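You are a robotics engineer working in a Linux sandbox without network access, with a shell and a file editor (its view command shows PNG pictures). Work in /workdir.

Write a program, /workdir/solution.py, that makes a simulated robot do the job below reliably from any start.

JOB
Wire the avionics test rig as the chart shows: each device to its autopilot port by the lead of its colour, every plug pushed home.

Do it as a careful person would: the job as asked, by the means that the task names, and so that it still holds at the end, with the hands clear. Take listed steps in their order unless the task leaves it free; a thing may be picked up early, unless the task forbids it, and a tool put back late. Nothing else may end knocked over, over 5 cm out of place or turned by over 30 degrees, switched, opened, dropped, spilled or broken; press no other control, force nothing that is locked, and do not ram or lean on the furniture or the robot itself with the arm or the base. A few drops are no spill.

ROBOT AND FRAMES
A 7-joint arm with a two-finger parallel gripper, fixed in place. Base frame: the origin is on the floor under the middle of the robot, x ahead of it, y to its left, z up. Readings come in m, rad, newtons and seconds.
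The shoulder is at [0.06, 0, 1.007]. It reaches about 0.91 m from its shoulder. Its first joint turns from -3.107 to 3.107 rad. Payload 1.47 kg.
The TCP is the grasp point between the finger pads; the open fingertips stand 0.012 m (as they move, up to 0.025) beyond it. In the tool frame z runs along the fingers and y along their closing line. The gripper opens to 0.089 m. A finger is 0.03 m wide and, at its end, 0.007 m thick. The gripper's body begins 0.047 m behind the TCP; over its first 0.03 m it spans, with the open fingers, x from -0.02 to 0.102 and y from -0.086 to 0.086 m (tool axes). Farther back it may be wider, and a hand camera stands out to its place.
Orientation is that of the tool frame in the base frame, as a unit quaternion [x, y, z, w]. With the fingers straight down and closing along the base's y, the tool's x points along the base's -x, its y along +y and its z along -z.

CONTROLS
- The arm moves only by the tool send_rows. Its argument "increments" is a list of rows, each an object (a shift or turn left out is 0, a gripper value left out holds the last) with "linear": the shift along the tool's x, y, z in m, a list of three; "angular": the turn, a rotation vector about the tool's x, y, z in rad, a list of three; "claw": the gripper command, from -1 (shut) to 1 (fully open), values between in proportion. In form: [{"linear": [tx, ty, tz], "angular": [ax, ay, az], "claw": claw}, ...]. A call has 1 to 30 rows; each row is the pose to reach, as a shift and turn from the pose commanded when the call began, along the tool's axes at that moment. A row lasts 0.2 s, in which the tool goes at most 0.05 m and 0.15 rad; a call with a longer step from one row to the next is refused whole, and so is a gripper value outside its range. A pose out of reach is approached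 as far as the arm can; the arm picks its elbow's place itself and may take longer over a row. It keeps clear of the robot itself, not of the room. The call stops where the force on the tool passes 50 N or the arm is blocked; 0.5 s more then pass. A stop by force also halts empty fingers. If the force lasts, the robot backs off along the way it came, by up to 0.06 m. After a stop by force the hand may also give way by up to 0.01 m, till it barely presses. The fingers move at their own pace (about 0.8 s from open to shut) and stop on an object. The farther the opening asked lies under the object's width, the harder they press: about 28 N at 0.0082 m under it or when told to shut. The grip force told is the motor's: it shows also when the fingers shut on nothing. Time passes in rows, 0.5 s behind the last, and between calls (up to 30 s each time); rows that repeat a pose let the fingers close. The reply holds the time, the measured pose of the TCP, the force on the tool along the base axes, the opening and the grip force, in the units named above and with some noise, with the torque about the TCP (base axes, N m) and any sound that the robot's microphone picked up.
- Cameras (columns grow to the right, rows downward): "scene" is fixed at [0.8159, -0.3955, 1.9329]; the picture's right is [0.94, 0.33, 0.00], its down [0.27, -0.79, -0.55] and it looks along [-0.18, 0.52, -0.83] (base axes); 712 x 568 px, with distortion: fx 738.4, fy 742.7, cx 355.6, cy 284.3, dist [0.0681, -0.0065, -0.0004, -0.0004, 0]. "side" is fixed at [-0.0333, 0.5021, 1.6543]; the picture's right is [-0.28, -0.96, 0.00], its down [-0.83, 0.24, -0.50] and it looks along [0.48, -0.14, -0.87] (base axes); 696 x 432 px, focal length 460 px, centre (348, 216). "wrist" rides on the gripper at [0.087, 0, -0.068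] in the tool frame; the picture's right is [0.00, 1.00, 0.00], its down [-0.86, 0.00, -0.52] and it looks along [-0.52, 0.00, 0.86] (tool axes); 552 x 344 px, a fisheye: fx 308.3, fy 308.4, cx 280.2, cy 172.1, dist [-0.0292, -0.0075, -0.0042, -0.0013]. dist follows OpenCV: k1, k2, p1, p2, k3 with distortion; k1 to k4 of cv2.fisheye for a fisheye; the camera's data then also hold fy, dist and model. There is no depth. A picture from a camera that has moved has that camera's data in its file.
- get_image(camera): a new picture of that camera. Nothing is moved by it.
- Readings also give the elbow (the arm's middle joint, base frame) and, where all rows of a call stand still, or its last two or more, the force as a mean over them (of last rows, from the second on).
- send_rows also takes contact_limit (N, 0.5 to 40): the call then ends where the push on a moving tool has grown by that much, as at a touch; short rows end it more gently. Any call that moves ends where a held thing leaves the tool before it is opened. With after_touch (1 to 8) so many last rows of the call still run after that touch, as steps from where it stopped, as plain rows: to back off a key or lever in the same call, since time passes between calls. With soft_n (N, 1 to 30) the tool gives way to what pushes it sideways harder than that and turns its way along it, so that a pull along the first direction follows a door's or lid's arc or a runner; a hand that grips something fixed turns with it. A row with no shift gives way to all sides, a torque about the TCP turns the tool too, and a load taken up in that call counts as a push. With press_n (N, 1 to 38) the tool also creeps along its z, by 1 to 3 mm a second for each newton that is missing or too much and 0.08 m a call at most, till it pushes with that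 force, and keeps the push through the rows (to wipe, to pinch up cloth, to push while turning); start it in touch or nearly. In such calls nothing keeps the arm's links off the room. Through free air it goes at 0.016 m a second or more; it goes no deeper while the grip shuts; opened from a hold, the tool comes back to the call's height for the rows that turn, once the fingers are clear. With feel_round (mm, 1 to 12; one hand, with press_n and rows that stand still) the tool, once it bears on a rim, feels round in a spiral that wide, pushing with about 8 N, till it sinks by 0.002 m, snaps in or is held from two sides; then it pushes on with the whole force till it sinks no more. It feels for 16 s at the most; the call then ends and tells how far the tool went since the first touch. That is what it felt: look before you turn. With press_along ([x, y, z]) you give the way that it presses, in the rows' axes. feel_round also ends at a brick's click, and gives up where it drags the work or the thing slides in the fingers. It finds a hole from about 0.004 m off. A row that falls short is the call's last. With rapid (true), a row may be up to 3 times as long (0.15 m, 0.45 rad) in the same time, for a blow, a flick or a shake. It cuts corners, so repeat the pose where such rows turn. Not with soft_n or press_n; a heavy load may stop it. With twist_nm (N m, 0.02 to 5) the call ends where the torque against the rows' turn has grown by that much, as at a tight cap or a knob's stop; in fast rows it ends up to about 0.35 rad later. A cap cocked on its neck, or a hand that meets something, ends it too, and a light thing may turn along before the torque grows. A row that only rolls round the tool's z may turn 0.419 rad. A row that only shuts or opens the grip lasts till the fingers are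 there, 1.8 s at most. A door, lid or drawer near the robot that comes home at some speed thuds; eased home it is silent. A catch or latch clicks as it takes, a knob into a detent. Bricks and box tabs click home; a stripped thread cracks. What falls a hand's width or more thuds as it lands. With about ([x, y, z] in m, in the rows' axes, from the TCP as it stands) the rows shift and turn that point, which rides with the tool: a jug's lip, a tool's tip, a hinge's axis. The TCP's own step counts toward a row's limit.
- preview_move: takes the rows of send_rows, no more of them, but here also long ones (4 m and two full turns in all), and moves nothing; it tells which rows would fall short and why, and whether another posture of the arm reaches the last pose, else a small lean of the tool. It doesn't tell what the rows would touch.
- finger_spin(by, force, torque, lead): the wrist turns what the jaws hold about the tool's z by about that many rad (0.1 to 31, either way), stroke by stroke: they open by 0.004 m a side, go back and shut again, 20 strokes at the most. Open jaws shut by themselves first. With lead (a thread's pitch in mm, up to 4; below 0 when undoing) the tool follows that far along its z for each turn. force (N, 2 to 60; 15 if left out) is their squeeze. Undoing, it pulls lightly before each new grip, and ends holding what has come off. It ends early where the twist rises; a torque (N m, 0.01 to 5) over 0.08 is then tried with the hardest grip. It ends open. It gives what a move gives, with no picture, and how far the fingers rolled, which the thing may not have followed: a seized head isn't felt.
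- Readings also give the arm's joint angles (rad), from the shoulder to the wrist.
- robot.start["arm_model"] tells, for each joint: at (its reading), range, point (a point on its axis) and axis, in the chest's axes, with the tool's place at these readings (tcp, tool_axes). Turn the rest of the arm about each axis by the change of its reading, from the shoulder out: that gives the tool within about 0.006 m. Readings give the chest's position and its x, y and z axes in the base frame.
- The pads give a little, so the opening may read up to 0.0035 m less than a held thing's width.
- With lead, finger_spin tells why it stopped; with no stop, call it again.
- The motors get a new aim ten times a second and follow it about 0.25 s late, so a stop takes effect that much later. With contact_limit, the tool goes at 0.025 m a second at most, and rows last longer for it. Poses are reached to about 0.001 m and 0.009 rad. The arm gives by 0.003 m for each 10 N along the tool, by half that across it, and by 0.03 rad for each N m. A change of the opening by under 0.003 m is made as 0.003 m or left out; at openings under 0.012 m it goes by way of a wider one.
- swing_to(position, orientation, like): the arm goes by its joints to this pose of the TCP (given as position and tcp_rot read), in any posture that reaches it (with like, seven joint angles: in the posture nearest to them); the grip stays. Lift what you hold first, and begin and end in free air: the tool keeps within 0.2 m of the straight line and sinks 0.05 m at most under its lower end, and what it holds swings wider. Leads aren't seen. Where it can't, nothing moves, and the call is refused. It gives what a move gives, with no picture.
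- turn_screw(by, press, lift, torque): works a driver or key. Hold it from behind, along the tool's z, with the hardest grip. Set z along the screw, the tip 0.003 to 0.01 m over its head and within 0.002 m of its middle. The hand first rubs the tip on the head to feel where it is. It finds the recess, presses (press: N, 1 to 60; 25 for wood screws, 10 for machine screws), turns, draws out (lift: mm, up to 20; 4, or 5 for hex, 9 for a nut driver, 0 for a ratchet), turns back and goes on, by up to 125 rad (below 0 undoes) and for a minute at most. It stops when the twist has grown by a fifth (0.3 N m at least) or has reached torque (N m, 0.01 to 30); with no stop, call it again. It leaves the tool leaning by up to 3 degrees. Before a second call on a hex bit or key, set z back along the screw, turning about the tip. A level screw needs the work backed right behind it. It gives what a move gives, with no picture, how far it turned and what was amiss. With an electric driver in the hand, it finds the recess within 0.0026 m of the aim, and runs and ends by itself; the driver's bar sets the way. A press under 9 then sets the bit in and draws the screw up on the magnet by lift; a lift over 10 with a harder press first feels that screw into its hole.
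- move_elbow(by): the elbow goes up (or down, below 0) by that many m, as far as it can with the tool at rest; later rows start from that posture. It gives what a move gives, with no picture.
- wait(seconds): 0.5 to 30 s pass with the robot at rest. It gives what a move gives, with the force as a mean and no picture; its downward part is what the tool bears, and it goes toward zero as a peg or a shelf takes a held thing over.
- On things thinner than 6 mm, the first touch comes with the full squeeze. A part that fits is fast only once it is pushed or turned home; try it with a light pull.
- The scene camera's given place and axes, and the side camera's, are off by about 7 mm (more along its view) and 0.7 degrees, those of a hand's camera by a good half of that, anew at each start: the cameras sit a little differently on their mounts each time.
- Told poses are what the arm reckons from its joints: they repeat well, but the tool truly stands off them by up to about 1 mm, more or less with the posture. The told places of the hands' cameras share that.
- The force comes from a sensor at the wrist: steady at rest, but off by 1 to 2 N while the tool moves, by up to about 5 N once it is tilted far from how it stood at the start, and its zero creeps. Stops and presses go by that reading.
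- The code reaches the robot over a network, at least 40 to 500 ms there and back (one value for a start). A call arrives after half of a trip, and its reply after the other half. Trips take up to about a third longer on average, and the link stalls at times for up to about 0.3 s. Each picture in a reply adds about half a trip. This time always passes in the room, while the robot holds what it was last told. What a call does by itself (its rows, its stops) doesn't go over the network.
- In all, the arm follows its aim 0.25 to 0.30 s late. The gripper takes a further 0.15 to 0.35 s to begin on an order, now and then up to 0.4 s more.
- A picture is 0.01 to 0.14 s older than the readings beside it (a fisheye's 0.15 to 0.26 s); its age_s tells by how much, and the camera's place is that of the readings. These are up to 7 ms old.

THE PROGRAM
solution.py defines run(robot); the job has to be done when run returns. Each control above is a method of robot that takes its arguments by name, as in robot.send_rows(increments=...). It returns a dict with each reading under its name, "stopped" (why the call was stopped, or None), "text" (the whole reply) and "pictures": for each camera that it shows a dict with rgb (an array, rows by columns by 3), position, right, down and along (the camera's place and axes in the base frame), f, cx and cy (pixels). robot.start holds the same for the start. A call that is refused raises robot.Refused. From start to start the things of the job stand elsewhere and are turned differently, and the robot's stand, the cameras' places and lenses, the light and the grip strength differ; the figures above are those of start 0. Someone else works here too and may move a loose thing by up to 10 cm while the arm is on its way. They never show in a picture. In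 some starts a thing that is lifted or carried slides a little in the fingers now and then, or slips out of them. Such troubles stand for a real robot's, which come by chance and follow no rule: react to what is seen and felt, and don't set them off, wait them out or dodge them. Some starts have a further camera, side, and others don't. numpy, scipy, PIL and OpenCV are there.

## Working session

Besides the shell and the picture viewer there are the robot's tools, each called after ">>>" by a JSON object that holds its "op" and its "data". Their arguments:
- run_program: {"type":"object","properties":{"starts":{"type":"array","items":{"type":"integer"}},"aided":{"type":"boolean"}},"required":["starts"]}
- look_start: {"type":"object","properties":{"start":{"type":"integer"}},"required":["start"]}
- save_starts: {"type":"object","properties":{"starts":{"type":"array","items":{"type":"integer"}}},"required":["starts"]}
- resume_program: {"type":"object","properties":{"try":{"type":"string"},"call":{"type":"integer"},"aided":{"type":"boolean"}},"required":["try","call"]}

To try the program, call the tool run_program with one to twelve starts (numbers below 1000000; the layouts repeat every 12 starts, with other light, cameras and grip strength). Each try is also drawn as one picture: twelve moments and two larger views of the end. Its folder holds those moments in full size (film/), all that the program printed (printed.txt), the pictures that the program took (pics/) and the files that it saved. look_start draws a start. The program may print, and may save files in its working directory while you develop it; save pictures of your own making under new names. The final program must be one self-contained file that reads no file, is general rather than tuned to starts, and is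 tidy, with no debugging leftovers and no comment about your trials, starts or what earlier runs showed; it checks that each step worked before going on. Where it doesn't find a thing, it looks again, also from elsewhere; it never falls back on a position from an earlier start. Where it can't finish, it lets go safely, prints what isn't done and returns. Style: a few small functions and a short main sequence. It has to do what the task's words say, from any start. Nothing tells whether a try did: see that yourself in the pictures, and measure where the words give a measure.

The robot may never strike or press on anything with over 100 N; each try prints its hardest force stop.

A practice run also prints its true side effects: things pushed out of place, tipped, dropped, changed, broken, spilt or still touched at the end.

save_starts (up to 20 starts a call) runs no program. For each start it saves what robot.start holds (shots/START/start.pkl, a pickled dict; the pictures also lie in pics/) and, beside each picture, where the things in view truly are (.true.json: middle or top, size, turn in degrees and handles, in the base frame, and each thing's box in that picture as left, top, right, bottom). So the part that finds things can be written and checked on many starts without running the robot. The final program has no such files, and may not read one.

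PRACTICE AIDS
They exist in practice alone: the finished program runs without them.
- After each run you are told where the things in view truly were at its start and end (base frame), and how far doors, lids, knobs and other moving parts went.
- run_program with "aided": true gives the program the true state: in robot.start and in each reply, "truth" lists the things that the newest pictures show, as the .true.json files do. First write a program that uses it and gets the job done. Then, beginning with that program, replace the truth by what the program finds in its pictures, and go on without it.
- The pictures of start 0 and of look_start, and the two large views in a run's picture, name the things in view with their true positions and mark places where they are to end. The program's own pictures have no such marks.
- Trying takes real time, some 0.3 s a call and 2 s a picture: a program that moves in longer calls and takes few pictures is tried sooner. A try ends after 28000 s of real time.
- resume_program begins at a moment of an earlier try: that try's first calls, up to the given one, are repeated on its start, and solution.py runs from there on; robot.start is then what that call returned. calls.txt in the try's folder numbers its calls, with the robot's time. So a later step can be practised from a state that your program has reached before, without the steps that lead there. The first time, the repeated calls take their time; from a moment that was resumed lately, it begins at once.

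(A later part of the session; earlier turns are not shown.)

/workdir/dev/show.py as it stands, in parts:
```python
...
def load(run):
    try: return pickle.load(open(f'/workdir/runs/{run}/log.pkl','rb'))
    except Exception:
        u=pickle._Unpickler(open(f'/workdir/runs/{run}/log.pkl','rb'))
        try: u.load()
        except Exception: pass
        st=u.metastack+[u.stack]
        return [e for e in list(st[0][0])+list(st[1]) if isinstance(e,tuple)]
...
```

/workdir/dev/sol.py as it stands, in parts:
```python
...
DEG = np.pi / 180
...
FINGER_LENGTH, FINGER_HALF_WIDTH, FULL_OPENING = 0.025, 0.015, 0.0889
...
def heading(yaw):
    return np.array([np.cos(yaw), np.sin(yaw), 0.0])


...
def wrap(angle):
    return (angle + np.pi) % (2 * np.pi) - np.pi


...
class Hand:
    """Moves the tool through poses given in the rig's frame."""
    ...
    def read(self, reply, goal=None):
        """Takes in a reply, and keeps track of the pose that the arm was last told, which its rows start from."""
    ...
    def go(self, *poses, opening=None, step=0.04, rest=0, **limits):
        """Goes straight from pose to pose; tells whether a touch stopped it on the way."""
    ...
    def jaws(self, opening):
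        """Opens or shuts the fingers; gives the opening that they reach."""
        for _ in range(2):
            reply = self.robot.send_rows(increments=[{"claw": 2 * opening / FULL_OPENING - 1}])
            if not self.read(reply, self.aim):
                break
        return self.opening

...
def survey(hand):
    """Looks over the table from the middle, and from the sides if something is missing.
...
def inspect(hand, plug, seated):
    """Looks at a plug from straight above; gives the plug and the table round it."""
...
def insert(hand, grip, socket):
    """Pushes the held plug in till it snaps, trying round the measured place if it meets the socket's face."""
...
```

```bash
cd /workdir; sed -n 420,860p dev/sol.py
```

```text
                return True
            elif self.opening < 0.01:
                raise Failed("the plug has slipped out of the fingers")
            else:
                path = path[np.argmin([np.linalg.norm(position - self.aim[0]) for position, _ in part]):]
        return False

    def jaws(self, opening):
        """Opens or shuts the fingers; gives the opening that they reach."""
        for _ in range(2):
            reply = self.robot.send_rows(increments=[{"claw": 2 * opening / FULL_OPENING - 1}])
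            if not self.read(reply, self.aim):
                break
        return self.opening

    def picture(self, camera="wrist"):
        """A picture, taken once the arm has come to rest."""
        self.read(self.robot.wait(seconds=0.5), self.aim)
        return self.robot.get_image(camera=camera)["pictures"][camera]

    def look(self):
        return View(self.picture(), self.frame, self.mount)


def finger_reach(tilt):
    """How far the fingers' ends stand ahead of the TCP, and under it."""
    return (FINGER_LENGTH * np.sin(tilt) + FINGER_HALF_WIDTH * np.cos(tilt),
            FINGER_LENGTH * np.cos(tilt) + FINGER_HALF_WIDTH * np.sin(tilt))


def carrying(grip, x, y, z, yaw):
    """The hand pose that puts the middle of the held plug at this place and yaw."""
    plug, turn = grip.plug, yaw - grip.plug.yaw
    place = (x, y, z) + spin(turn) @ (grip.pose[:3] - (plug.x, plug.y, PLUG_AXIS))
    return np.r_[place, grip.pose[3] + turn, grip.pose[4]]


def carried(grip, pose):
    """Where the middle of the held plug is, and its yaw, at this hand pose."""
    yaw = grip.plug.yaw + pose[3] - grip.pose[3]
    return (*(pose - carrying(grip, 0, 0, 0, yaw))[:3], yaw)


# ---------------------------------------------------------------- the job

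def find_rig(hand):
    """Goes to the places where the fixed cameras seem to show the rig, till the hand camera sees it there."""
    guesses = [match_rig(picture, np.array([0, 0, TABLE_HEIGHT, 0]), np.arange(-90, 91, 1.5) * DEG, (0.25, 1), (-0.8, 0.8), 0.003)
               for camera, picture in hand.robot.start["pictures"].items() if camera != "wrist"]
    for _, hand.frame in [guess for rank in zip(*guesses) for guess in rank][:8]:
        with suppress(hand.robot.Refused):
            hand.swing(-0.07, 0, 0.35, 0, LOOK_TILT)
        score, hand.frame = match_rig(hand.picture(), hand.frame, np.arange(-6, 6.1, 0.5) * DEG, (-0.11, 0.15), (-0.48, 0.5), 0.002)[0]
        if score > 0.55:
            return
    raise Failed("the rig is not in sight")


def measure_rig(hand):
    """Measures the rig's place, and the hand camera's mount, from ever more different views."""
    pictures, hand.mount, spread = [], np.zeros(6), np.r_[[0.01] * 4, [0.004] * 3, [0.007] * 3]
    for x, y, z, yaw, tilt in SIGHTINGS:
        hand.swing(x, y, z, yaw * DEG, tilt * DEG)
        pictures.append(hand.picture())
        hand.frame, hand.mount = fit_rig(pictures, hand.frame, hand.mount, spread, 0.007)


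def feel_table(hand, table):
    """Touches a free place on the table, to know its height as the fingers meet it."""
    x, y = table.free_place(Plug(None, 1, 0, 0, 0), -0.1, 0, 0)
    hand.go((x, y, FINGER_LENGTH + 0.07, 0, 0), opening=0)
    hand.go((x, y, FINGER_LENGTH + 0.015, 0, 0), step=0.02)
    if hand.go((x, y, FINGER_LENGTH - 0.008, 0, 0), step=0.002, contact_limit=3):
        hand.floor = np.clip(hand.pose[2] - FINGER_LENGTH, -0.004, 0.004)
    hand.go((x, y, 0.15, 0, 0))


def open_sockets(colour, seated):
    return sorted((socket for socket in CHART[colour] if socket not in seated), key=SOCKETS.get)


def survey(hand):
    """Looks over the table from the middle, and from the sides if something is missing.

    Gives the view from the middle, with the loose plugs, and the sockets whose plugs may not be home: those
    that were not heard to snap, or all of them after a pop that no empty socket explains.
    """
    filled, plugs = set(), []
    for y in (0, 0.25, -0.25):
        hand.swing(-0.14, y, 0.3, 0, LOOK_TILT)
        if hand.opening < 0.08:
            hand.jaws(FULL_OPENING)
        view = hand.look()
        filled |= filled_sockets(view)
        seated = filled & hand.snapped
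        table = Table(view, (-0.27, 0.06), (max(y - 0.49, -0.49), min(y + 0.49, 0.49)), seated)
        overview, plugs = table if y == 0 else overview, distinct(plugs + table.plugs)
        if seated == hand.snapped and all(sum(p.colour == colour and p.score > 0.95 for p in plugs)
                                          >= len(open_sockets(colour, seated)) for colour in CHART):
            break
    hand.snapped = set() if hand.pops > len(hand.snapped - seated) else set(seated)
    overview.seated, overview.plugs, hand.pops = seated, plugs, 0
    return overview, filled - hand.snapped


def traps(socket, colour):
    """Whether a loop from this port could fence in the second plug of a lead that is too short to go round it."""
    out, back = (abs(SOCKETS[socket] - SOCKETS[end]) for end in CHART[colour])
    return socket in PORTS and out < 0.31 and out + back > 0.37


def hindrance(plug, colour, socket):
    """How badly a loose plug is hindered if the lead of this colour goes into this socket: by its plug, or by its loop."""
    right, left = sorted(SOCKETS[end] for end in CHART[colour])
    depth = 0.24 - 0.45 * (left - right)
    covered = np.clip(min(plug.x + depth, plug.y - right + 0.045, left + 0.045 - plug.y) / 0.03, 0, 1)
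    trapped = traps(socket, plug.colour) and plug.x > -depth - 0.02
    beside = plug.x > -0.05 and abs(plug.y - SOCKETS[socket]) < 0.06
    return 0.5 * covered * (socket in PORTS) + 1.5 * beside + 2 * trapped


def choose(table, setbacks):
    """The next plug, its socket and the lead's other loose plug.

    Leads near the rig come first, each begun at the end that draws it along. A begun lead is finished
    at once, unless its loop would hinder another lead.
    """
    moves = []
    for colour in CHART:
        sockets = open_sockets(colour, table.seated)
        ends = sorted([p for p in table.plugs if p.colour == colour][:len(sockets)], key=lambda p: p.y)
        if ends:
            first = 0 if np.mean([p.y for p in ends]) > np.mean([SOCKETS[s] for s in sockets]) else -1
            moves.append((ends.pop(first), sockets[first], ends[0] if ends else None))
    if not moves:
        raise Failed("no loose plug is in sight")
    begun = [colour for colour in CHART if len(open_sockets(colour, table.seated)) == 1]

    def cost(move):
        plug, socket, other = move
        harm = sum(hindrance(p, plug.colour, socket) for p, _, _ in moves if p is not plug)
        fresh = 0 if plug.colour in begun else 0.1 + 0.2 * len(begun) + 0.3 * (other is None)
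        return fresh + harm + 0.07 * len(setbacks[plug.colour]) - plug.x

    return min(moves, key=cost)


def inspect(hand, plug, seated):
    """Looks at a plug from straight above; gives the plug and the table round it."""
    yaw = np.clip(plug.yaw, -120 * DEG, 120 * DEG)
    hand.swing(*(plug.x, plug.y, 0.1) - 0.055 * heading(yaw), yaw, LOOK_TILT)
    table = Table(hand.look(), plug.x + np.array([-0.12, 0.12]), plug.y + np.array([-0.12, 0.12]), seated)
    near = [p for p in table.plugs if p.colour == plug.colour and apart(p, plug) < 0.035]
    if not near:
        raise Failed(f"the {plug.colour} plug is not where it was")
    return near[0], table


def plan_grasp(table, plug, tried):
    """The least crowded way to take a plug, and its cost. Spans are in mm along and across the plug."""
    around = grid(np.arange(-50, 50) * CELL, np.arange(-50, 50) * CELL, 0) @ spin(plug.yaw).T + (plug.x, plug.y, 0)
    tall, low, hanging, cords = table.clutter(plug, around)

    def area(things, back, front, middle, half_width):
        return things[50 + back:50 + front, 50 + middle - half_width:50 + middle + half_width].sum()

    def cost(way):
        if way.by_ends:
            crowd = area(tall, -44, 44, way.off, 17) + 0.3 * area(hanging, -27, 27, way.off, 17) + area(cords, -27, 27, 0, 7)
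            crowd += sum(area(low & (around[..., 0] < -0.006), *span, way.off, 17) for span in ((-26, -12), (12, 26)))
        else:
            back, front = way.off - 23, way.off + 11
            crowd = area(tall, back, front, 0, 40) + area(low, back, front, 0, 21) + 0.3 * area(hanging, back, front, 0, 22)
            crowd += 0.05 * area(cords, back, front, 0, 20) + area(cords, max(back, -14), min(front, 14), 0, 7)
        detour = 25 + 3 * len(tried) if way in SHIFTING_WAYS else 60 * (Caught in tried[-1:])
        return crowd + 0.4 * abs(way.off) + 30 * tried.count(way) + detour

    return min((cost(way), way) for way in PLUGGING_WAYS + SHIFTING_WAYS)


def grasp_pose(hand, plug, way, socket, least_tilt):
    """The hand's pose for a grasp. By its sides, a plug is taken with as little tilt as the reach allows."""
    if way.by_ends:
        across = plug.yaw + np.pi / 2
        place = (plug.x, plug.y, hand.floor + FINGER_LENGTH + 0.009) + way.off / 1000 * heading(across)
        return np.r_[place, wrap(2 * across) / 2, 0]
    for tilt in np.arange(least_tilt, 36, 2) * DEG:
        front, under = finger_reach(tilt)
        height = hand.floor + under + np.clip(0.009 - 2 * FINGER_HALF_WIDTH * np.sin(tilt), 0.001, 0.0045)
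        place = (plug.x, plug.y, height) + (HALF_LENGTH - 0.004 - front + way.off / 1000) * heading(plug.yaw)
        pose = np.r_[place, plug.yaw, tilt]
        seated = carrying(Grip(plug, pose), -HALF_LENGTH, SOCKETS[socket], HOLE_HEIGHT, 0)
        if max(hand.stretch(pose), hand.stretch(seated)) < REACH:
            break
    return pose


def take(hand, plug, pose, width):
    """Comes down on a plug and shuts the fingers on it."""
    hand.go(pose + (0, 0, 0.055, 0, 0), opening=width + 0.01, rest=4)
    hand.go(pose + (0, 0, 0.03, 0, 0))
    if hand.go(pose, step=0.005, contact_limit=3) and hand.pose[2] > pose[2] + 0.0035:
        raise Failed(f"something is in the way at the {plug.colour} plug")
    if abs(hand.jaws(0) - width) > 0.0018:
        raise Failed(f"the {plug.colour} plug does not lie right in the fingers")
    return Grip(plug, np.r_[pose[:2], hand.pose[2], pose[3:]])


def let_go(hand):
    """Opens the fingers a little and lifts them clear; wider, if a cord on the table hangs on to them."""
    hand.jaws(np.clip(hand.opening + 0.008, 0.02, FULL_OPENING))
    x, y, z, yaw, tilt = hand.pose
    above = (x, y, max(z, 0.11), yaw, tilt)
    if z < 0.045 and hand.go(above, step=0.01, contact_limit=5):
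        hand.jaws(min(hand.opening + 0.025, FULL_OPENING))
    hand.go(above, (min(x, -0.06), y, max(z, 0.15), yaw, tilt), step=0.025)


def set_down(hand, grip, table):
    """Lays the held plug on a free place near by; gives the plug as it then lies."""
    x, y, z, yaw = carried(grip, hand.pose)
    goal, height = table.free_place(grip.plug, x, y, yaw), max(z, 0.022)
    hand.go(carrying(grip, x, y, height, yaw), carrying(grip, *goal, height, yaw), step=0.005, contact_limit=6)
    x, y, _, _ = carried(grip, hand.pose)
    hand.go(carrying(grip, x, y, PLUG_AXIS, yaw), step=0.005, contact_limit=3)
    return grip.plug._replace(x=x, y=y, yaw=yaw)


def pick_up(hand, plug, socket, overview, tried):
    """Takes a plug by its sides, after shifting it to a free place if it cannot be taken so where it lies."""
    for _ in range(3):
        plug, table = inspect(hand, plug, overview.seated)
        cost, way = plan_grasp(table, plug, tried)
        if cost > 70 + 35 * len(tried):
            break
        tried.append(way)
        pose = grasp_pose(hand, plug, way, socket, 16 if NoseUp in tried else 6)
        grip = take(hand, plug, pose, 2 * (HALF_LENGTH if way.by_ends else HALF_WIDTH))
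        if way in PLUGGING_WAYS:
            return grip
        if not way.by_ends:
            drawn = (plug.x, plug.y, PLUG_AXIS + 0.002) + np.sign(way.off) * 0.025 * heading(plug.yaw)
            hand.go(carrying(grip, *drawn, plug.yaw), step=0.005, contact_limit=4)
        plug = set_down(hand, grip, overview)
        let_go(hand)
    raise Failed(f"the {plug.colour} plug is hemmed in")


def plan_pull(hand, grip, socket, other, table):
    """The places (x, y, yaw) by way of which the held plug draws its lead, so that a loose other plug comes to lie free."""
    plug, goal = grip.plug, SOCKETS[socket]
    if other is None:
        return [(min(plug.x, -0.08), plug.y, plug.yaw), (-0.08, goal, plug.yaw / 2), (-0.06, goal, 0)]
    side, options = np.sign(goal - other.y), []
    crowding = table.crowding(other, -side * np.pi / 2, 0.009)
    fences = [SOCKETS[port] for port in table.seated if traps(port, plug.colour)]
    for lane in np.arange(-0.205, -0.044, 0.01):
        for beyond in np.arange(0, 0.371 - side * goal, 0.03):
            far = goal + side * beyond
            if beyond and hand.stretch(carrying(grip, lane, far, CARRY_HEIGHT, side * np.pi / 2)) > REACH:
                break
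            x = 0.62 * lane + 0.38 * other.x - 0.018 * (beyond < 0.05)
            y = goal - side * min(np.sqrt(0.315 ** 2 - (x + 0.06) ** 2), LEAD_LENGTH - beyond)
            if side * (y - other.y) < 0:
                x, y = other.x, other.y
            fenced = sum(side * (fence - y) > -0.02 for fence in fences) * np.clip((x + 0.19) / 0.05, 0, 1)
            cost = crowding[table.cells(np.array([x, y]))] + 100 * fenced + 600 * abs(lane - plug.x) + 150 * beyond
            options.append((cost, lane, far, plug.yaw if beyond else plug.yaw / 2))
    _, lane, far, yaw = min(options)
    return [(lane, plug.y, plug.yaw), (lane, far, yaw), (min(lane, -0.06), goal, 0)]


def before(socket):
    """The place and yaw at which a held plug waits before its socket, in sight of the hand camera."""
    return -NOSE - 0.012, SOCKETS[socket], HOLE_HEIGHT + 0.015, 0


def carry(hand, grip, socket, places, force):
    """Draws the lead along the table, with no more than this force, and brings the held plug before its socket."""
    plug = grip.plug
    route = [(plug.x, plug.y, 0.025, plug.yaw), *((x, y, CARRY_HEIGHT, yaw) for x, y, yaw in places), before(socket)]
    if hand.go(*(carrying(grip, *place) for place in route), step=0.015, contact_limit=force):
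        raise Caught(f"the {plug.colour} lead is caught")


def line_up(hand, grip, socket):
    """Looks at the held plug and the labels; gives the hand pose that has the plug level, its tip at the socket."""
    view, pose = hand.look(), hand.pose
    frame, _ = fit_rig([view.picture], hand.frame, hand.mount, np.r_[[0.002] * 3, [1e-6] * 7], 0.004)
    mouth = spin(-frame[3]) @ (frame - hand.frame)[:3] * (1, 1, 0) + (0, SOCKETS[socket], HOLE_HEIGHT)
    middle, pitch = find_held_plug(view, grip.plug.colour, np.array(carried(grip, pose)[:3]))
    tip = middle + NOSE * np.array([np.cos(pitch), 0, np.sin(pitch)])
    for askew in np.sign(pitch) * np.arange(7) * DEG:
        touch = np.r_[mouth + Rotation.from_euler("y", pitch - askew).apply(pose[:3] - tip), 0, pose[4] - pitch + askew]
        home = touch + TIP_LENGTH * FORWARD
        if home[4] > -10 * DEG and home[0] + finger_reach(max(home[4], 0))[0] < 0.001 and hand.stretch(home) < REACH + 0.005:
            return touch
    raise (NoseUp if pitch > 6 * DEG else Failed)(f"the {grip.plug.colour} plug sits askew in the fingers")


def push(hand, touch):
    """Pushes the held plug on from where it touches, and harder if it has begun to go in; tells whether it snapped."""
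    hand.sounds = ""
    for force in (24, 38):
        hand.go(touch + (0.02 + force / 2000) * FORWARD, step=0.002, contact_limit=force)
        if "snap" in hand.sounds or hand.pose[0] < touch[0] + 0.0025:
            break
    return "snap" in hand.sounds


def insert(hand, grip, socket):
    """Pushes the held plug in till it snaps, trying round the measured place if it meets the socket's face."""
    for y, z in ((0, 0), (0, -1.5), (0, 1.5), (1.2, 0), (-1.2, 0)):
        touch = line_up(hand, grip, socket) + (0, y / 1000, z / 1000, 0, 0)
        hand.go(touch - 0.01 * FORWARD, touch - 0.005 * FORWARD, step=0.01, rest=1)
        if push(hand, touch):
            return hand.snapped.add(socket)
        hand.go(touch - 0.01 * FORWARD, carrying(grip, *before(socket)), step=0.005)
    raise Failed(f"the {grip.plug.colour} plug does not go into {socket}")


def press_home(hand, socket):
    """Takes hold of a plug that is seen at its socket and pushes it home; tells whether it was there."""
    plug = Plug(None, -HALF_LENGTH - 0.003, SOCKETS[socket], 0, 1)
    pose = grasp_pose(hand, plug, PLUGGING_WAYS[0], socket, 6) + (0, 0, HOLE_HEIGHT - PLUG_AXIS, 0, 0)
    with suppress(Failed, hand.robot.Refused):
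        take(hand, plug, pose, 2 * HALF_WIDTH)
        push(hand, pose - 0.006 * FORWARD)
        hand.snapped.add(socket)
    let_go(hand)
    return socket in hand.snapped


def plug_one(hand, overview, setbacks):
    """Plugs in one more plug and lets go. What went wrong is noted, so that the next try goes another way."""
    plug, socket, other = choose(overview, setbacks)
    tried, grip = setbacks[plug.colour], None
    try:
        grip = pick_up(hand, plug, socket, overview, tried)
        carry(hand, grip, socket, plan_pull(hand, grip, socket, other, overview), min(4 + len(tried), 9))
        insert(hand, grip, socket)
        tried.clear()
    except (Failed, hand.robot.Refused) as trouble:
        print(trouble)
        tried.append(type(trouble))
        if grip and hand.opening > 0.01:
            set_down(hand, grip, overview)
    finally:
        let_go(hand)


def prepare(hand):
    """Finds and measures the rig, and feels for the table."""
    find_rig(hand)
    measure_rig(hand)
    feel_table(hand, survey(hand)[0])
    return True


def advance(hand, setbacks):
    """Looks over the work and does the next step of it; tells whether none was left."""
    overview, doubtful = survey(hand)
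    if len(hand.snapped) == len(SOCKETS):
        return True
    if not any([press_home(hand, socket) for socket in sorted(doubtful)]):
        plug_one(hand, overview, setbacks)
    return False


def repeat(tries, step, hand, *args):
    """Repeats a step till it tells that it is done, also after a failure; tells whether it came to that."""
    for _ in range(tries):
        try:
            if step(hand, *args):
                return True
        except (Failed, hand.robot.Refused) as trouble:
            print(trouble)
    return False


def run(robot):
    hand = Hand(robot)
    if repeat(3, prepare, hand) and repeat(40, advance, hand, {colour: [] for colour in CHART}):
        print("All leads are plugged in.")
    else:
        print("Not plugged in:", ", ".join(socket for socket in SOCKETS if socket not in hand.snapped))
```

```bash
cd /workdir; sed -n 860,1400p dev/sol.py; cat dev/hook.py
```

```text
# ======== dev logging ========
import pickle as _pk, traceback as _tb, time as _tm, copy as _cp
_LOG = []
_HAND = [None]
class _Robot:
    def __init__(s, r): s._r = r; s.start = r.start; s.Refused = r.Refused; s.n = 0
    def __getattr__(s, name):
        f = getattr(s._r, name)
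        def call(**kw):
            try:
                rep = f(**kw)
            except Exception as e:
                _LOG.append(('refused', name, kw, str(e))); raise
            s.n += 1
            h = _HAND[0]
            _LOG.append(('call', name, {k: v for k, v in kw.items() if k != 'increments'}, {k: v for k, v in rep.items() if k != 'text'},
                         None if h is None or h.frame is None else (h.frame.copy(), h.mount.copy()), s.n))
            return rep
        return call
def _small(a):
    if isinstance(a, type): return a.__name__
    if isinstance(a, Table): return [_small(a.plugs), sorted(a.seated)]
    if isinstance(a, (Hand, View, _Robot)): return None
    if isinstance(a, np.ndarray): return a.copy() if a.size < 100 else None
    if isinstance(a, dict): return None if ('rgb' in a or 'seen' in a) else {k: _small(v) for k, v in a.items()}
    if hasattr(a, '_fields'): return {k: _small(v) for k, v in a._asdict().items()}
    if isinstance(a, (list, tuple)): return [_small(x) for x in a]
    return _cp.copy(a)
def _trace(name):
    f = globals().get(name)
    if f is None: return
    def g(*a, **k):
        _LOG.append(('in', name, _small(a)))
        try: r = f(*a, **k)
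        except Exception as e:
            _LOG.append(('err', name, str(e))); raise
        _LOG.append(('out', name, _small(r) if name != 'feel_table' else a[0].floor)); return r
    globals()[name] = g
for _n in 'match_rig fit_rig measure_rig feel_table survey choose inspect take plan_pull set_down carry insert let_go plan_grasp pick_up press_home line_up find_held_plug'.split(): _trace(_n)
_init = Hand.__init__
def _i(s, *a, **k): _init(s, *a, **k); _HAND[0] = s
Hand.__init__ = _i
_run = run
def run(robot):
    t0 = _tm.time()
    try: _run(_Robot(robot))
    except Exception: print(_tb.format_exc()[-900:])
    finally:
        _pk.dump(_LOG, open('log.pkl', 'wb'))
        print('real', round(_tm.time() - t0))
```

```bash
cd /workdir; cat dev/order.py; echo ----; cat dev/brief.py; echo ----; cat dev/show.py; echo ----; cat dev/sv.py; ls runs | tail -30
```

```text
import sys; sys.path.insert(0,'/workdir/dev')
from sv import *
import sol, sol_v4
for n in range(12,24):
    log=load('012_start%d'%n)
    plugs0=[Plug(**p) for p in [e for e in log if e[0]=='out' and e[1]=='survey'][1][2][0][0]]
    for M in (sol_v4,sol):
        class T: pass
        t=T(); t.plugs=list(plugs0); t.seated=set(); seq=[]
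        while len(t.seated)<14:
            try: p,s,o=M.choose(t,{c:[] for c in CHART})
            except Exception: break
            seq.append(s[:3]); t.seated.add(s); t.plugs.remove(p)
            if o is not None:
                t.plugs.remove(o); side=np.sign(SOCKETS[s]-o.y); x=np.clip(0.62*p.x+0.38*o.x-0.018,-0.2,-0.06)
                y=SOCKETS[s]-side*np.sqrt(0.315**2-(x+0.06)**2)
                t.plugs.append(o._replace(x=x,y=y) if side*(y-o.y)>0 else o)
            elif len(sol.open_sockets(p.colour,t.seated))==1:
                t.plugs.append(p._replace(x=-0.08,y=SOCKETS[s]-np.sign(SOCKETS[s])*0.31))
        print(n,M.__name__[3:].ljust(4),' '.join(seq))
----
"""brief.py RUN...: one line per attempt"""
import sys; sys.path.insert(0,'/workdir/dev')
from show import *
for run in sys.argv[1:]:
    log=load(run); n=0; line=''; last=None; t=0
    print('===',run,end='')
    for e in log:
        if e[0]=='call':
            n=e[5]
            if 'position' in e[3] and e[4]:
                last=e[3]; fr=e[4][0]; t=last['time_s']
                if last.get('heard'): line+=' ['+str(last['heard'])+' x%.0f]'%rigpose(last,fr)[0]
                if e[2].get('contact_limit',0)>30: line+=' P38'
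                if last['stopped'] and 'contact_limit' not in e[2]: line+=' STOP(%s)'%last['stopped'][:25]
        elif e[0]=='in' and e[1]=='find_held_plug': expd=e[2][2]
        elif e[0]=='out':
            if e[1]=='measure_rig': line+=' '+fmt(lastfit)
            if e[1]=='feel_table': line+=' floor %.1f z %.1f'%(e[2]*1e3,(e[2]+fr[2])*1e3)
            if e[1]=='fit_rig': lastfit=e[2]
            if e[1]=='choose': print(line); line='%d %.0fs %s'%(n,t,e[2][1])
            if e[1]=='inspect': line+=' '+fmt(e[2][0])
            if e[1]=='plan_grasp': line+=' c%.0f %s%.0f'%(e[2][0],'E' if e[2][1]['by_ends'] else 'S',e[2][1]['off'])
            if e[1]=='plan_pull': line+=' pull%.0f,%.0f'%tuple(1e3*v for v in (e[2] if len(e[2])==2 else e[2][1][:2]))
            if e[1] =='take': line+=' w%.1f'%(last['gripper_width']*1e3)
            if e[1]=='find_held_plug': line+=' h%s p%.0f'%(','.join('%.1f'%v for v in (e[2][0]-expd)*1e3),e[2][1]/DEG)
            if e[1]=='press_home': line+=' PRESS%s'%e[2]
            if e[1]=='set_down': line+=' down'
        elif e[0]=='err' and e[1]!='line_up' and (e[1]!='pick_up' or 'hemmed' in e[2]): line+=' !%s:%s w%.1f@%d'%(e[1],' '.join(e[2].split()[-4:]),last['gripper_width']*1e3,n)
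        elif e[0]=='refused': line+=' REFUSED '+e[3][:60]
    print(line)
----
"""show.py RUN [from [to]] : one line per logged step"""
import sys,pickle; sys.path.insert(0,'/workdir/dev')
from sol import *
def load(run):
    try: return pickle.load(open(f'/workdir/runs/{run}/log.pkl','rb'))
    except Exception:
        u=pickle._Unpickler(open(f'/workdir/runs/{run}/log.pkl','rb'))
        try: u.load()
        except Exception: pass
        st=u.metastack+[u.stack]
        return [e for e in list(st[0][0])+list(st[1]) if isinstance(e,tuple)]
def rigpose(rep,fr):
    x,y,z=(spin(-fr[3])@Rotation.from_quat(rep['tcp_rot']).as_matrix()).T
    return np.r_[1e3*spin(-fr[3])@(rep['position']-fr[:3]),np.arctan2(y[0],-y[1])/DEG,np.arctan2(x[2],-z[2])/DEG]
def fmt(a):
    if isinstance(a,dict):
        if 'score' in a: return '%s(%.0f,%.0f,%.0f°,%.2f)'%(a['colour'][0],a['x']*1e3,a['y']*1e3,a['yaw']/DEG,a['score'])
        return ' '.join(fmt(v) for v in a.values())
    if isinstance(a,(list,tuple)): return ' '.join(fmt(x) for x in a if x is not None)
    if isinstance(a,np.ndarray): return '['+' '.join('%.4f'%x for x in a.ravel())+']'
    if isinstance(a,(float,np.floating)): return '%.4f'%a
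    if isinstance(a,set) or a is None: return ''
    return str(a)
if __name__=='__main__':
    log=load(sys.argv[1]); lo=int(sys.argv[2]) if len(sys.argv)>2 else 0; hi=int(sys.argv[3]) if len(sys.argv)>3 else 1e9
    n=0
    for e in log:
        if e[0]=='call': n=e[5]
        if not lo<=n<=hi: continue
        if e[0]=='call':
            _,name,kw,r,fm,n=e
            if 'position' not in r: print(' ',n,'pic'); continue
            fr=fm[0]
            print(' ',n,'%.0fs'%r['time_s'],*['%.1f'%v for v in rigpose(r,fr)],'w%.1f'%(r['gripper_width']*1e3),'F',*['%.0f'%v for v in spin(-fr[3])@r['wrist_force']],'J3=%.1f'%r['joint angles'][2],
                  'lim%s'%kw['contact_limit'] if 'contact_limit' in kw else '',name if name!='send_rows' else '','STOP' if r['stopped'] else '',r.get('heard') or '','REACH' if any('reach' in k for k in r) else '')
        elif e[0]=='in':
            if e[1] not in('fit_rig','match_rig','choose','survey'): print('>',e[1],fmt(e[2]))
        elif e[0]=='out':
            if fmt(e[2]): print('<',e[1],fmt(e[2]))
        else: print('!',*e[1:2],e[-1])
----
"""sv.py OUT COLS RUN [first last]: all survey pictures of a run (from pics/), rectified"""
import sys,json,glob; sys.path.insert(0,'/workdir/dev')
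from show import *
from pv import rect
def pics(run):
    out=[]
    for f in sorted(glob.glob(f'/workdir/runs/{run}/pics/*_wrist.json'),key=lambda f:int(f.split('/')[-1].split('_')[0])):
        d=json.load(open(f)); d={k:(np.array(v) if isinstance(v,list) else v) for k,v in d.items()}
        d['rgb']=cv2.imread(f.replace('.json','.png'))[...,::-1].copy(); d['n']=int(f.split('/')[-1].split('_')[0]); out.append(d)
    return out
def frame_of(run):
    log=load(run); return [e[4] for e in log if e[0]=='call' and e[4]][-1]
if __name__=='__main__':
    run=sys.argv[3]; fr,mo=frame_of(run); ims=[]
    for p in pics(run):
        v=View(p,fr,mo)
        if v.place[2]>0.3 and abs(v.place[1])<0.03 and p['n']>25:
            im=rect(v,(-0.24,0.03),(-0.38,0.40),0.00125); cv2.putText(im,'%d'%p['n'],(3,14),0,0.45,(255,0,255),1); ims.append(im)
    if len(sys.argv)>4: ims=ims[int(sys.argv[4]):int(sys.argv[5])]
    cols=int(sys.argv[2]); ims=[np.pad(i,((0,2),(0,2),(0,0))) for i in ims]
    while len(ims)%cols: ims.append(ims[0]*0)
    cv2.imwrite(sys.argv[1],np.vstack([np.hstack(ims[i:i+cols]) for i in range(0,len(ims),cols)])[...,::-1])
010_start7
010_start8
010_start9
011_start1
011_start2
011_start5
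012_start12
012_start13
012_start14
012_start15
012_start16
012_start17
012_start18
012_start19
012_start20
012_start21
012_start22
012_start23
013_start24
013_start25
013_start26
013_start27
013_start28
013_start29
013_start30
013_start31
013_start32
013_start33
013_start34
013_start35
```

```bash
cd /workdir; python dev/brief.py runs/013_start33 2>&1 | cut -c1-220 | head -60
```

```text
Traceback (most recent call last):
  File "/workdir/dev/show.py", line 5, in load
    try: return pickle.load(open(f'/workdir/runs/{run}/log.pkl','rb'))
                            ~~~~^^^^^^^^^^^^^^^^^^^^^^^^^^^^^^^^^^^^^
FileNotFoundError: [Errno 2] No such file or directory: '/workdir/runs/runs/013_start33/log.pkl'

During handling of the above exception, another exception occurred:

Traceback (most recent call last):
  File "/workdir/dev/brief.py", line 5, in <module>
    log=load(run); n=0; line=''; last=None; t=0
  File "/workdir/dev/show.py", line 7, in load
    u=pickle._Unpickler(open(f'/workdir/runs/{run}/log.pkl','rb'))
                        ~~~~^^^^^^^^^^^^^^^^^^^^^^^^^^^^^^^^^^^^^
FileNotFoundError: [Errno 2] No such file or directory: '/workdir/runs/runs/013_start33/log.pkl'
```

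```bash
cd /workdir; python dev/brief.py 013_start33 013_start30 013_start27 2>&1 | cut -c1-250 | head -100; python dev/sv.py tmp/a.png 3 013_start33 0 15
```

```text
=== 013_start33 [0.7087 -0.0332 0.7294 0.0012] [0.0001 0.0033 0.0039 -0.0101 0.0017 0.0009] floor 0.2 z 729.6
43 72s ELEVATOR y(-44,-34,78°,1.42) c0 S0 w16.1 pull-55,365 h-2.2,1.6,0.1 p-0 [snap x-19]
65 130s COMPASS g(-65,65,-105°,1.48) c0 S0 w16.1 pull-95,-350 h-0.7,0.8,-1.3 p3 [snap x-20]
90 194s 7 g(-60,19,75°,1.49) c29 E-9 w26.0 down g(-56,55,75°,1.49) c21 S0 !take:at the green plug w26.0@108
121 249s 7 g(-56,54,78°,1.50) c35 E-3 w26.0 down g(-60,-22,60°,1.50) c2 S-6 w16.1 pull-80,-108 h-1.2,1.3,0.2 p-0 [snap x-26]
151 311s POWER r(-110,59,-87°,1.46) c7 S0 w16.3 pull-165,-305 h-0.9,1.1,-0.3 p0 [snap x-20] P38
171 368s 3 y(-90,17,-45°,1.44) c0 S0 w16.1 pull-80,36 h1.2,1.2,0.0 p-0 [snap x-22]
189 401s RADIO b(-105,-56,-33°,1.49) c1 S0 w16.1 pull-95,-255 h-0.2,1.2,-0.3 p0 [snap x-22]
207 444s 6 r(-139,-37,66°,1.49) c75 E-9 !pick_up:plug is hemmed in w88.8@210
215 456s 6 r(-138,-37,66°,1.48) c70 E-9 !take:at the red plug w36.3@221
228 480s 6 r(-138,-36,69°,1.49) c80 E-9 !take:at the red plug w36.3@234
241 503s 6 r(-138,-36,69°,1.49) c92 E-6 !take:at the red plug w36.1@247
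254 526s 6 r(-138,-36,69°,1.49) c122 E-9 !take:at the red plug w35.7@260
267 551s AILERON o(-162,-61,81°,1.43) c10 S0 w16.1 pull-65,330 h-3.2,1.0,0.9 p6 [snap x-16]
286 603s 1 o(-136,22,-93°,1.40) c66 E9 w26.0 down o(-122,72,-87°,1.43) c7 S0 w16.1 pull-80,108 h0.9,1.2,-0.0 p0 [snap x-22]
316 663s 6 r(-41,-10,72°,1.45) c55 S-6 w16.1 pull-80,-72 h-5.3,1.1,4.4 p-20 [snap x-29]
334 698s 4 b(-96,101,-174°,1.40) c28 S0 w16.1 pull-80,0 !carry:blue lead is caught w16.1@344 down
354 752s 4 b(-115,13,-45°,1.35) c32 E3 !take:at the blue plug w35.7@360
367 776s RUDDER p(-200,-35,93°,1.47) c0 S0 w16.1 pull-125,310 h-1.9,1.5,-0.1 p-0 [snap x-20]
386 832s 2 p(-145,-48,-102°,1.47) c0 S0 w16.1 pull-80,72 h0.5,1.1,-0.0 p0 [snap x-22]
404 869s 4 b(-112,14,-42°,1.34) c7 S-6 !take:right in the fingers w13.1@411
418 892s 4 b(-110,15,-33°,1.32) c30 S0 !take:right in the fingers w13.1@425
432 914s 4 b(-109,16,-36°,1.31) c32 S-6 !take:right in the fingers w12.9@439
446 937s 5 w(-154,30,-93°,1.52) c0 S0 w16.1 pull-155,-36 h1.3,1.2,-0.0 p0 [snap x-22]
464 976s MOTOR w(-174,253,90°,1.49) c0 S0 w16.1 pull-80,165 h-2.0,1.0,-0.3 p0 [snap x-17] P38
483 1017s 4 b(-108,17,-33°,1.13) c62 S-13 !take:right in the fingers w13.1@490
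497 1039s 4 b(-113,16,-39°,1.35) c61 E0 !take:at the blue plug w36.3@503
510 1062s 4 b(-117,17,-48°,1.33) c62 S0 !take:right in the fingers w13.1@517
524 1085s 4 b(-117,18,-48°,1.33) c65 S-6 !take:right in the fingers w13.1@531
538 1108s 4 b(-119,16,-51°,1.32) c80 E-3 !take:at the blue plug w36.3@544
551 1131s 4 b(-118,16,-57°,1.35) c87 E-6 !take:at the blue plug w36.3@557
564 1154s 4 b(-118,16,-60°,1.35) c93 E6 !take:at the blue plug w35.7@570
577 1177s 4 b(-118,17,-60°,1.36) c94 S0 !take:right in the fingers w13.1@584
591 1200s 4 b(-119,14,-60°,1.32) c97 S-6 !take:right in the fingers w12.9@598
605 1223s 4 b(-120,13,-60°,1.33) c113 E-9 !take:at the blue plug w36.3@611
618 1247s 4 b(-119,15,-63°,1.32) c119 E9 !take:at the blue plug w36.3@624
631 1270s 4 b(-119,16,-63°,1.35) c124 S0 !take:right in the fingers w13.1@638
645 1294s 4 b(-121,14,-63°,1.31) c126 S-6 !take:right in the fingers w12.9@652
659 1317s 4 b(-123,13,-66°,1.32) c140 S12 !take:right in the fingers w13.6@666
673 1344s 4 b(-123,13,-66°,1.32) c148 S18 !take:right in the fingers w12.9@680
687 1368s 4 b(-124,13,-66°,1.31) c153 S0 !take:right in the fingers w13.1@694
=== 013_start30 [0.4415 -0.4921 0.7294 -0.7857] [-0.0002 0.0003 -0.0024 0.0016 0.0022 0.0013] floor 0.4 z 729.8
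34 57s COMPASS g(-12,67,-93°,1.38) c29 E-9 w26.0 down g(-59,68,-99°,1.46) c0 S0 w16.0 pull-75,-230 h0.2,-0.7,-0.1 p0 [snap x-22]
65 129s ELEVATOR y(-27,-73,87°,1.39) c27 E0 w26.0 down y(-59,-79,87°,1.42) c0 S0 w16.0 pull-55,365 h-0.2,-0.7,0.0 p0 [snap x-23]
96 210s 7 g(-77,76,84°,1.45) c32 E9 !take:right in the fingers w34.0@103
110 237s 7 g(-78,79,87°,1.48) c52 S0 w16.0 pull-80,-108 h0.4,-0.2,-0.4 p-2 [snap x-23]
128 278s 3 y(-54,6,-84°,1.39) c0 S0 w16.0 pull-80,36 h0.0,-0.7,-0.2 p0 [snap x-22]
146 313s POWER r(-87,-18,-84°,1.47) c0 S0 w16.0 pull-95,-305 h-0.0,-0.6,-0.1 p-0 [snap x-22]
165 361s 6 r(-139,-8,78°,1.47) c89 E-9 !pick_up:plug is hemmed in w88.7@168
173 374s 6 r(-139,-8,78°,1.47) c101 E-9 !take:at the red plug w35.9@179
186 398s 6 r(-139,-9,78°,1.46) c132 S0 !take:at the red plug w26.0@192
199 421s AILERON o(-154,-44,93°,1.39) c6 S0 w15.6 pull-45,330 !carry:orange lead is caught w16.7@207 down
216 461s 6 r(-70,32,69°,1.27) c134 S18 !take:at the red plug w25.6@222
229 483s RADIO b(-193,60,-87°,1.46) c0 S0 w16.0 pull-185,-225 h-0.8,-0.9,-0.5 p0 [snap x-21]
248 536s 6 r(-73,31,81°,1.31) c98 S25 w16.3 down r(-52,-10,60°,1.46) c2 S-6 w16.0 pull-80,-72 h-0.2,-0.5,-0.0 p-0 [snap x-28]
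279 596s RUDDER p(-200,-55,93°,1.49) c0 S0 w16.0 pull-205,370 h0.7,-0.5,-0.1 p0 [snap x-23]
298 658s 2 p(-206,0,-69°,1.50) c0 S0 w16.0 pull-80,72 h0.9,-0.6,0.0 p0 [snap x-22]
316 697s AILERON o(-88,6,84°,1.39) c31 E0 w26.0 down o(-89,4,84°,1.42) c2 S-6 w16.0 pull-205,330 h1.8,-0.3,-0.2 p0 [snap x-29]
347 779s 1 o(-176,27,-99°,1.41) c28 E-6 w26.0 down o(-198,41,-105°,1.41) c0 S0 w16.0 pull-80,108 h1.0,-0.6,-0.1 p0 [snap x-23]
377 842s 4 b(-121,129,84°,1.47) c4 S0 w16.0 pull-80,0 h1.8,-0.5,0.1 p-0 [snap x-24]
395 880s 5 w(-152,28,-87°,1.52) c0 S0 w16.0 pull-155,-36 h-0.4,-0.6,-0.6 p0 [snap x-22]
413 919s MOTOR w(-171,253,93°,1.51) c0 S0 w16.0 pull-80,165 h1.5,-0.6,0.1 p-0 [snap x-23]
=== 013_start27 [0.5582 -0.0355 0.7295 -0.0005] [-0.0009 0.0057 0.0053 -0.0070 0.0052 -0.0049] floor -0.1 z 729.4
34 68s COMPASS g(-31,-58,-93°,1.45) c25 E0 w26.0 down g(-94,-123,-93°,1.47) c0 S0 w16.1 pull-125,-230 h-1.2,-0.7,0.2 p-0 [snap x-20]
64 146s 7 g(-77,79,60°,1.49) c5 S0 w16.1 pull-80,-108 h-0.8,-0.4,0.1 p-0 [snap x-20]
82 190s ELEVATOR y(-78,-68,96°,1.42) c0 S0 w16.1 pull-75,335 h-0.1,-0.1,-0.0 p-0 [snap x-21]
101 249s POWER r(-86,15,-93°,1.47) c51 S0 w16.1 pull-155,-305 h-2.0,-0.2,-0.5 p-0 [snap x-20]
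120 308s 3 y(-112,-33,-63°,1.40) c27 E6 !take:right in the fingers w34.3@127
134 338s 3 y(-110,-30,-57°,1.40) c38 E9 !take:right in the fingers w34.1@141
148 368s 6 r(-122,19,78°,1.45) c7 S0 w16.5 pull-80,-72 !carry:red lead is caught w16.1@156 down
165 407s 3 y(-74,-46,-72°,1.41) c15 S0 w16.1 pull-80,36 h-1.7,-0.4,1.4 p-4 [snap x-23]
183 448s AILERON o(-120,-53,87°,1.42) c0 S0 w16.1 pull-65,330 h-1.0,-0.1,-0.2 p0 [snap x-21]
202 505s 1 o(-119,28,-84°,1.40) c0 S0 w16.1 pull-80,108 h-0.7,-0.6,-0.0 p-0 [snap x-21]
220 547s 6 r(-67,11,87°,1.46) c34 E0 w26.0 down r(-83,3,84°,1.45) c2 S-6 w16.1 pull-80,-72 h-0.7,-0.3,0.1 p-0 [snap x-27]
250 617s 5 w(-154,52,-87°,1.52) c0 S0 w16.1 pull-155,-36 h-1.0,-0.3,0.1 p-0 [snap x-20]
268 663s MOTOR w(-159,256,93°,1.52) c0 S0 w16.1 pull-80,165 h-1.2,-0.3,0.0 p-0 [snap x-20]
286 705s RUDDER p(-202,-51,90°,1.48) c0 S0 w16.1 pull-145,370 h-1.4,0.1,0.0 p-0 [snap x-20]
305 771s 2 p(-155,-2,-57°,1.49) c0 S0 w16.1 pull-80,72 h-1.1,-0.3,-0.0 p0 [snap x-20]
323 813s RADIO b(-213,19,-90°,1.46) c0 S0 w16.1 pull-185,-225 h-0.7,-0.5,0.0 p-0 [snap x-20]
342 870s 4 b(-192,115,102°,1.49) c0 S0 w16.1 pull-80,0 h-2.4,0.1,-0.0 p-0 [snap x-19]
```

View /workdir/tmp/a.png

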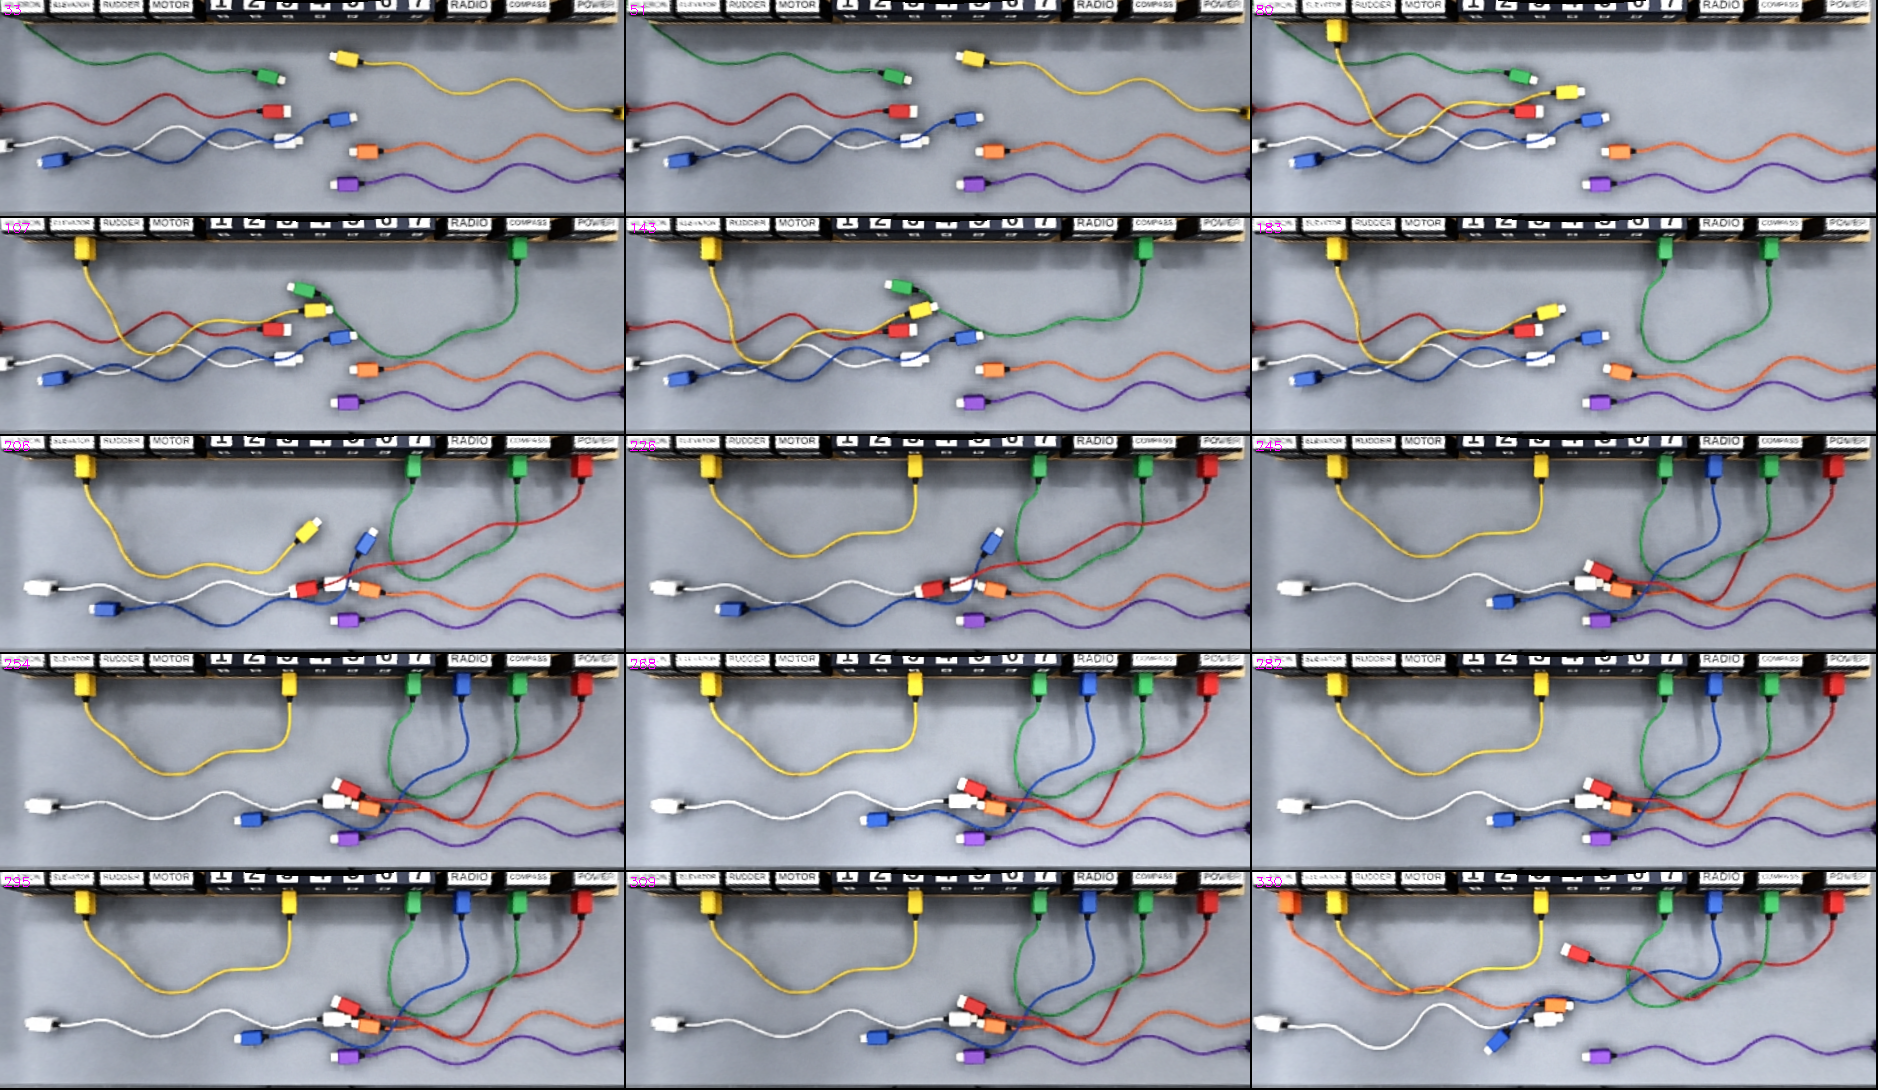

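```bash
cd /workdir; cat > dev/mkres.py <<'EOF'
"""mkres.py RUN CALL BODYFILE : builds solution.py = sol + state at that call + body + hook"""
import sys; sys.path.insert(0,'/workdir/dev')
from show import *
run,call,body=sys.argv[1],int(sys.argv[2]),open(sys.argv[3]).read()
log=load(run); n=0; floor=0; snapped=set(); sock=None
for e in log:
    if e[0]=='call':
        n=e[5]
        if n>call: break
        if e[4]: fr,mo=e[4]
        if 'snap' in str(e[3].get('heard')) and sock: snapped.add(sock)
    elif e[0]=='out' and e[1]=='feel_table': floor=e[2]
    elif e[0]=='out' and e[1]=='choose': sock=e[2][1]
src=open('/workdir/dev/sol.py').read()+f'''

def restore(robot):
    hand = Hand(robot)
    hand.frame, hand.mount, hand.floor, hand.snapped = np.array({fr.tolist()}), np.array({mo.tolist()}), {float(floor)}, set({sorted(snapped)})
    return hand

'''+body+open('/workdir/dev/hook.py').read()
open('/workdir/solution.py','w').write(src); print(floor,snapped)
EOF
cat > dev/x_drag.py <<'EOF'
def drag(hand, plug, d, yaw, force, off=(0, 0, 0)):
    top = np.r_[np.array([plug.x, plug.y, hand.floor + FINGER_LENGTH + 0.013]) + off, yaw, 0]
    hand.go(top + (0, 0, 0.04, 0, 0), opening=0, rest=4)
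    hand.go(top + (0, 0, 0.008, 0, 0), step=0.02)
    t = hand.go(top - (0, 0, 0.004, 0, 0), step=0.002, contact_limit=force)
    p = hand.pose; print(' touch', t, np.round(p[2] * 1e3 - 25, 1), hand.reply['wrist_force'])
    hand.go(p + (*d[:2], 0, 0, 0), step=0.004, press_n=force)
    print(' end', np.round((hand.pose - p) * 1e3, 1), hand.reply['wrist_force'], hand.reply['stopped'])
    hand.go(hand.pose + (0, 0, 0.08, 0, 0), step=0.02)
    hand.jaws(FULL_OPENING)

def run(robot):
    hand = restore(robot)
    table, _ = survey(hand)
    for colour, y0, ang, turn, force in (("purple", -0.03, 90, 0, 3), ("purple", -0.03, -90, 90, 3), ("purple", -0.03, 0, 0, 3), ("green", 0.06, 180, 0, 3), ("yellow", -0.03, 90, 0, 6), ("white", 0.03, 90, 0, 3)):
        table, _ = survey(hand)
        plug = min((p for p in table.plugs if p.colour == colour), key=lambda p: abs(p.y - y0))
        plug, _ = inspect(hand, plug, set())
        d = 0.03 * heading(plug.yaw + ang * DEG)
        print(colour, ang, turn, force, 'wish', np.round(d * 1e3))
        drag(hand, plug, d, wrap(2 * (plug.yaw + turn * DEG)) / 2, force)
        try:
            new, _ = inspect(hand, plug._replace(x=plug.x + d[0] / 2, y=plug.y + d[1] / 2), set())
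            print(' moved', round((new.x - plug.x) * 1e3), round((new.y - plug.y) * 1e3), round((new.yaw - plug.yaw) / DEG), new.score)
        except Failed as e: print(e)
EOF
python dev/mkres.py 013_start33 43 dev/x_drag.py; sed -n 38,48p runs/013_start33/calls.txt | cut -c1-150; python dev/show.py 013_start33 36 45 | cut -c1-200
```

```text
0.0001715296016105046 set()
38 66.2 s send_rows
39 67.4 s wait
40 67.5 s get_image
41 70.4 s swing_to
42 71.6 s wait
43 71.7 s get_image
44 76.2 s swing_to
45 77.4 s wait
46 77.5 s get_image
47 79.7 s send_rows
48 81.4 s send_rows
  36 63s -79.6 4.0 149.8 -0.2 0.0 w0.0 F 0 0 0 J3=0.1     
< feel_table 0.0002
  37 64s -140.3 0.1 300.3 -0.1 15.1 w0.0 F 0 0 0 J3=0.1  swing_to   
  38 66s -140.1 0.1 300.0 -0.1 15.1 w88.3 F -0 1 0 J3=0.1     
  39 67s -140.1 0.1 300.0 -0.1 15.1 w88.3 F -0 1 0 J3=0.1  wait   
  40 pic
  41 70s -139.7 250.1 299.5 -0.4 15.2 w88.3 F -0 1 0 J3=-0.1  swing_to   
  42 72s -139.8 249.7 299.5 -0.3 15.2 w88.3 F -0 1 0 J3=-0.1  wait   
  43 pic
< survey g(-65,63,-105°,1.45) w(-152,401,93°,1.44) b(-119,-24,-81°,1.43) r(-108,56,-90°,1.40) b(-170,331,99°,1.40) p(-199,-35,93°,1.38) r(-107,417,93°,1.36) g(29,412,75°,1.31) p(-189,-396,-87°,1.30) y
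< choose y(-44,-34,78°,1.26) ELEVATOR y(-112,-388,-99°,1.09)
> pick_up y(-44,-34,78°,1.26) ELEVATOR g(-65,63,-105°,1.45) w(-152,401,93°,1.44) b(-119,-24,-81°,1.43) r(-108,56,-90°,1.40) b(-170,331,99°,1.40) p(-199,-35,93°,1.38) r(-107,417,93°,1.36) g(29,412,75°,
> inspect y(-44,-34,78°,1.26) 
  44 76s -55.8 -87.4 99.4 78.0 15.0 w88.3 F -0 0 0 J3=0.1  swing_to   
  45 77s -55.7 -87.2 99.8 78.1 14.9 w88.3 F -0 0 0 J3=0.1  wait   
```

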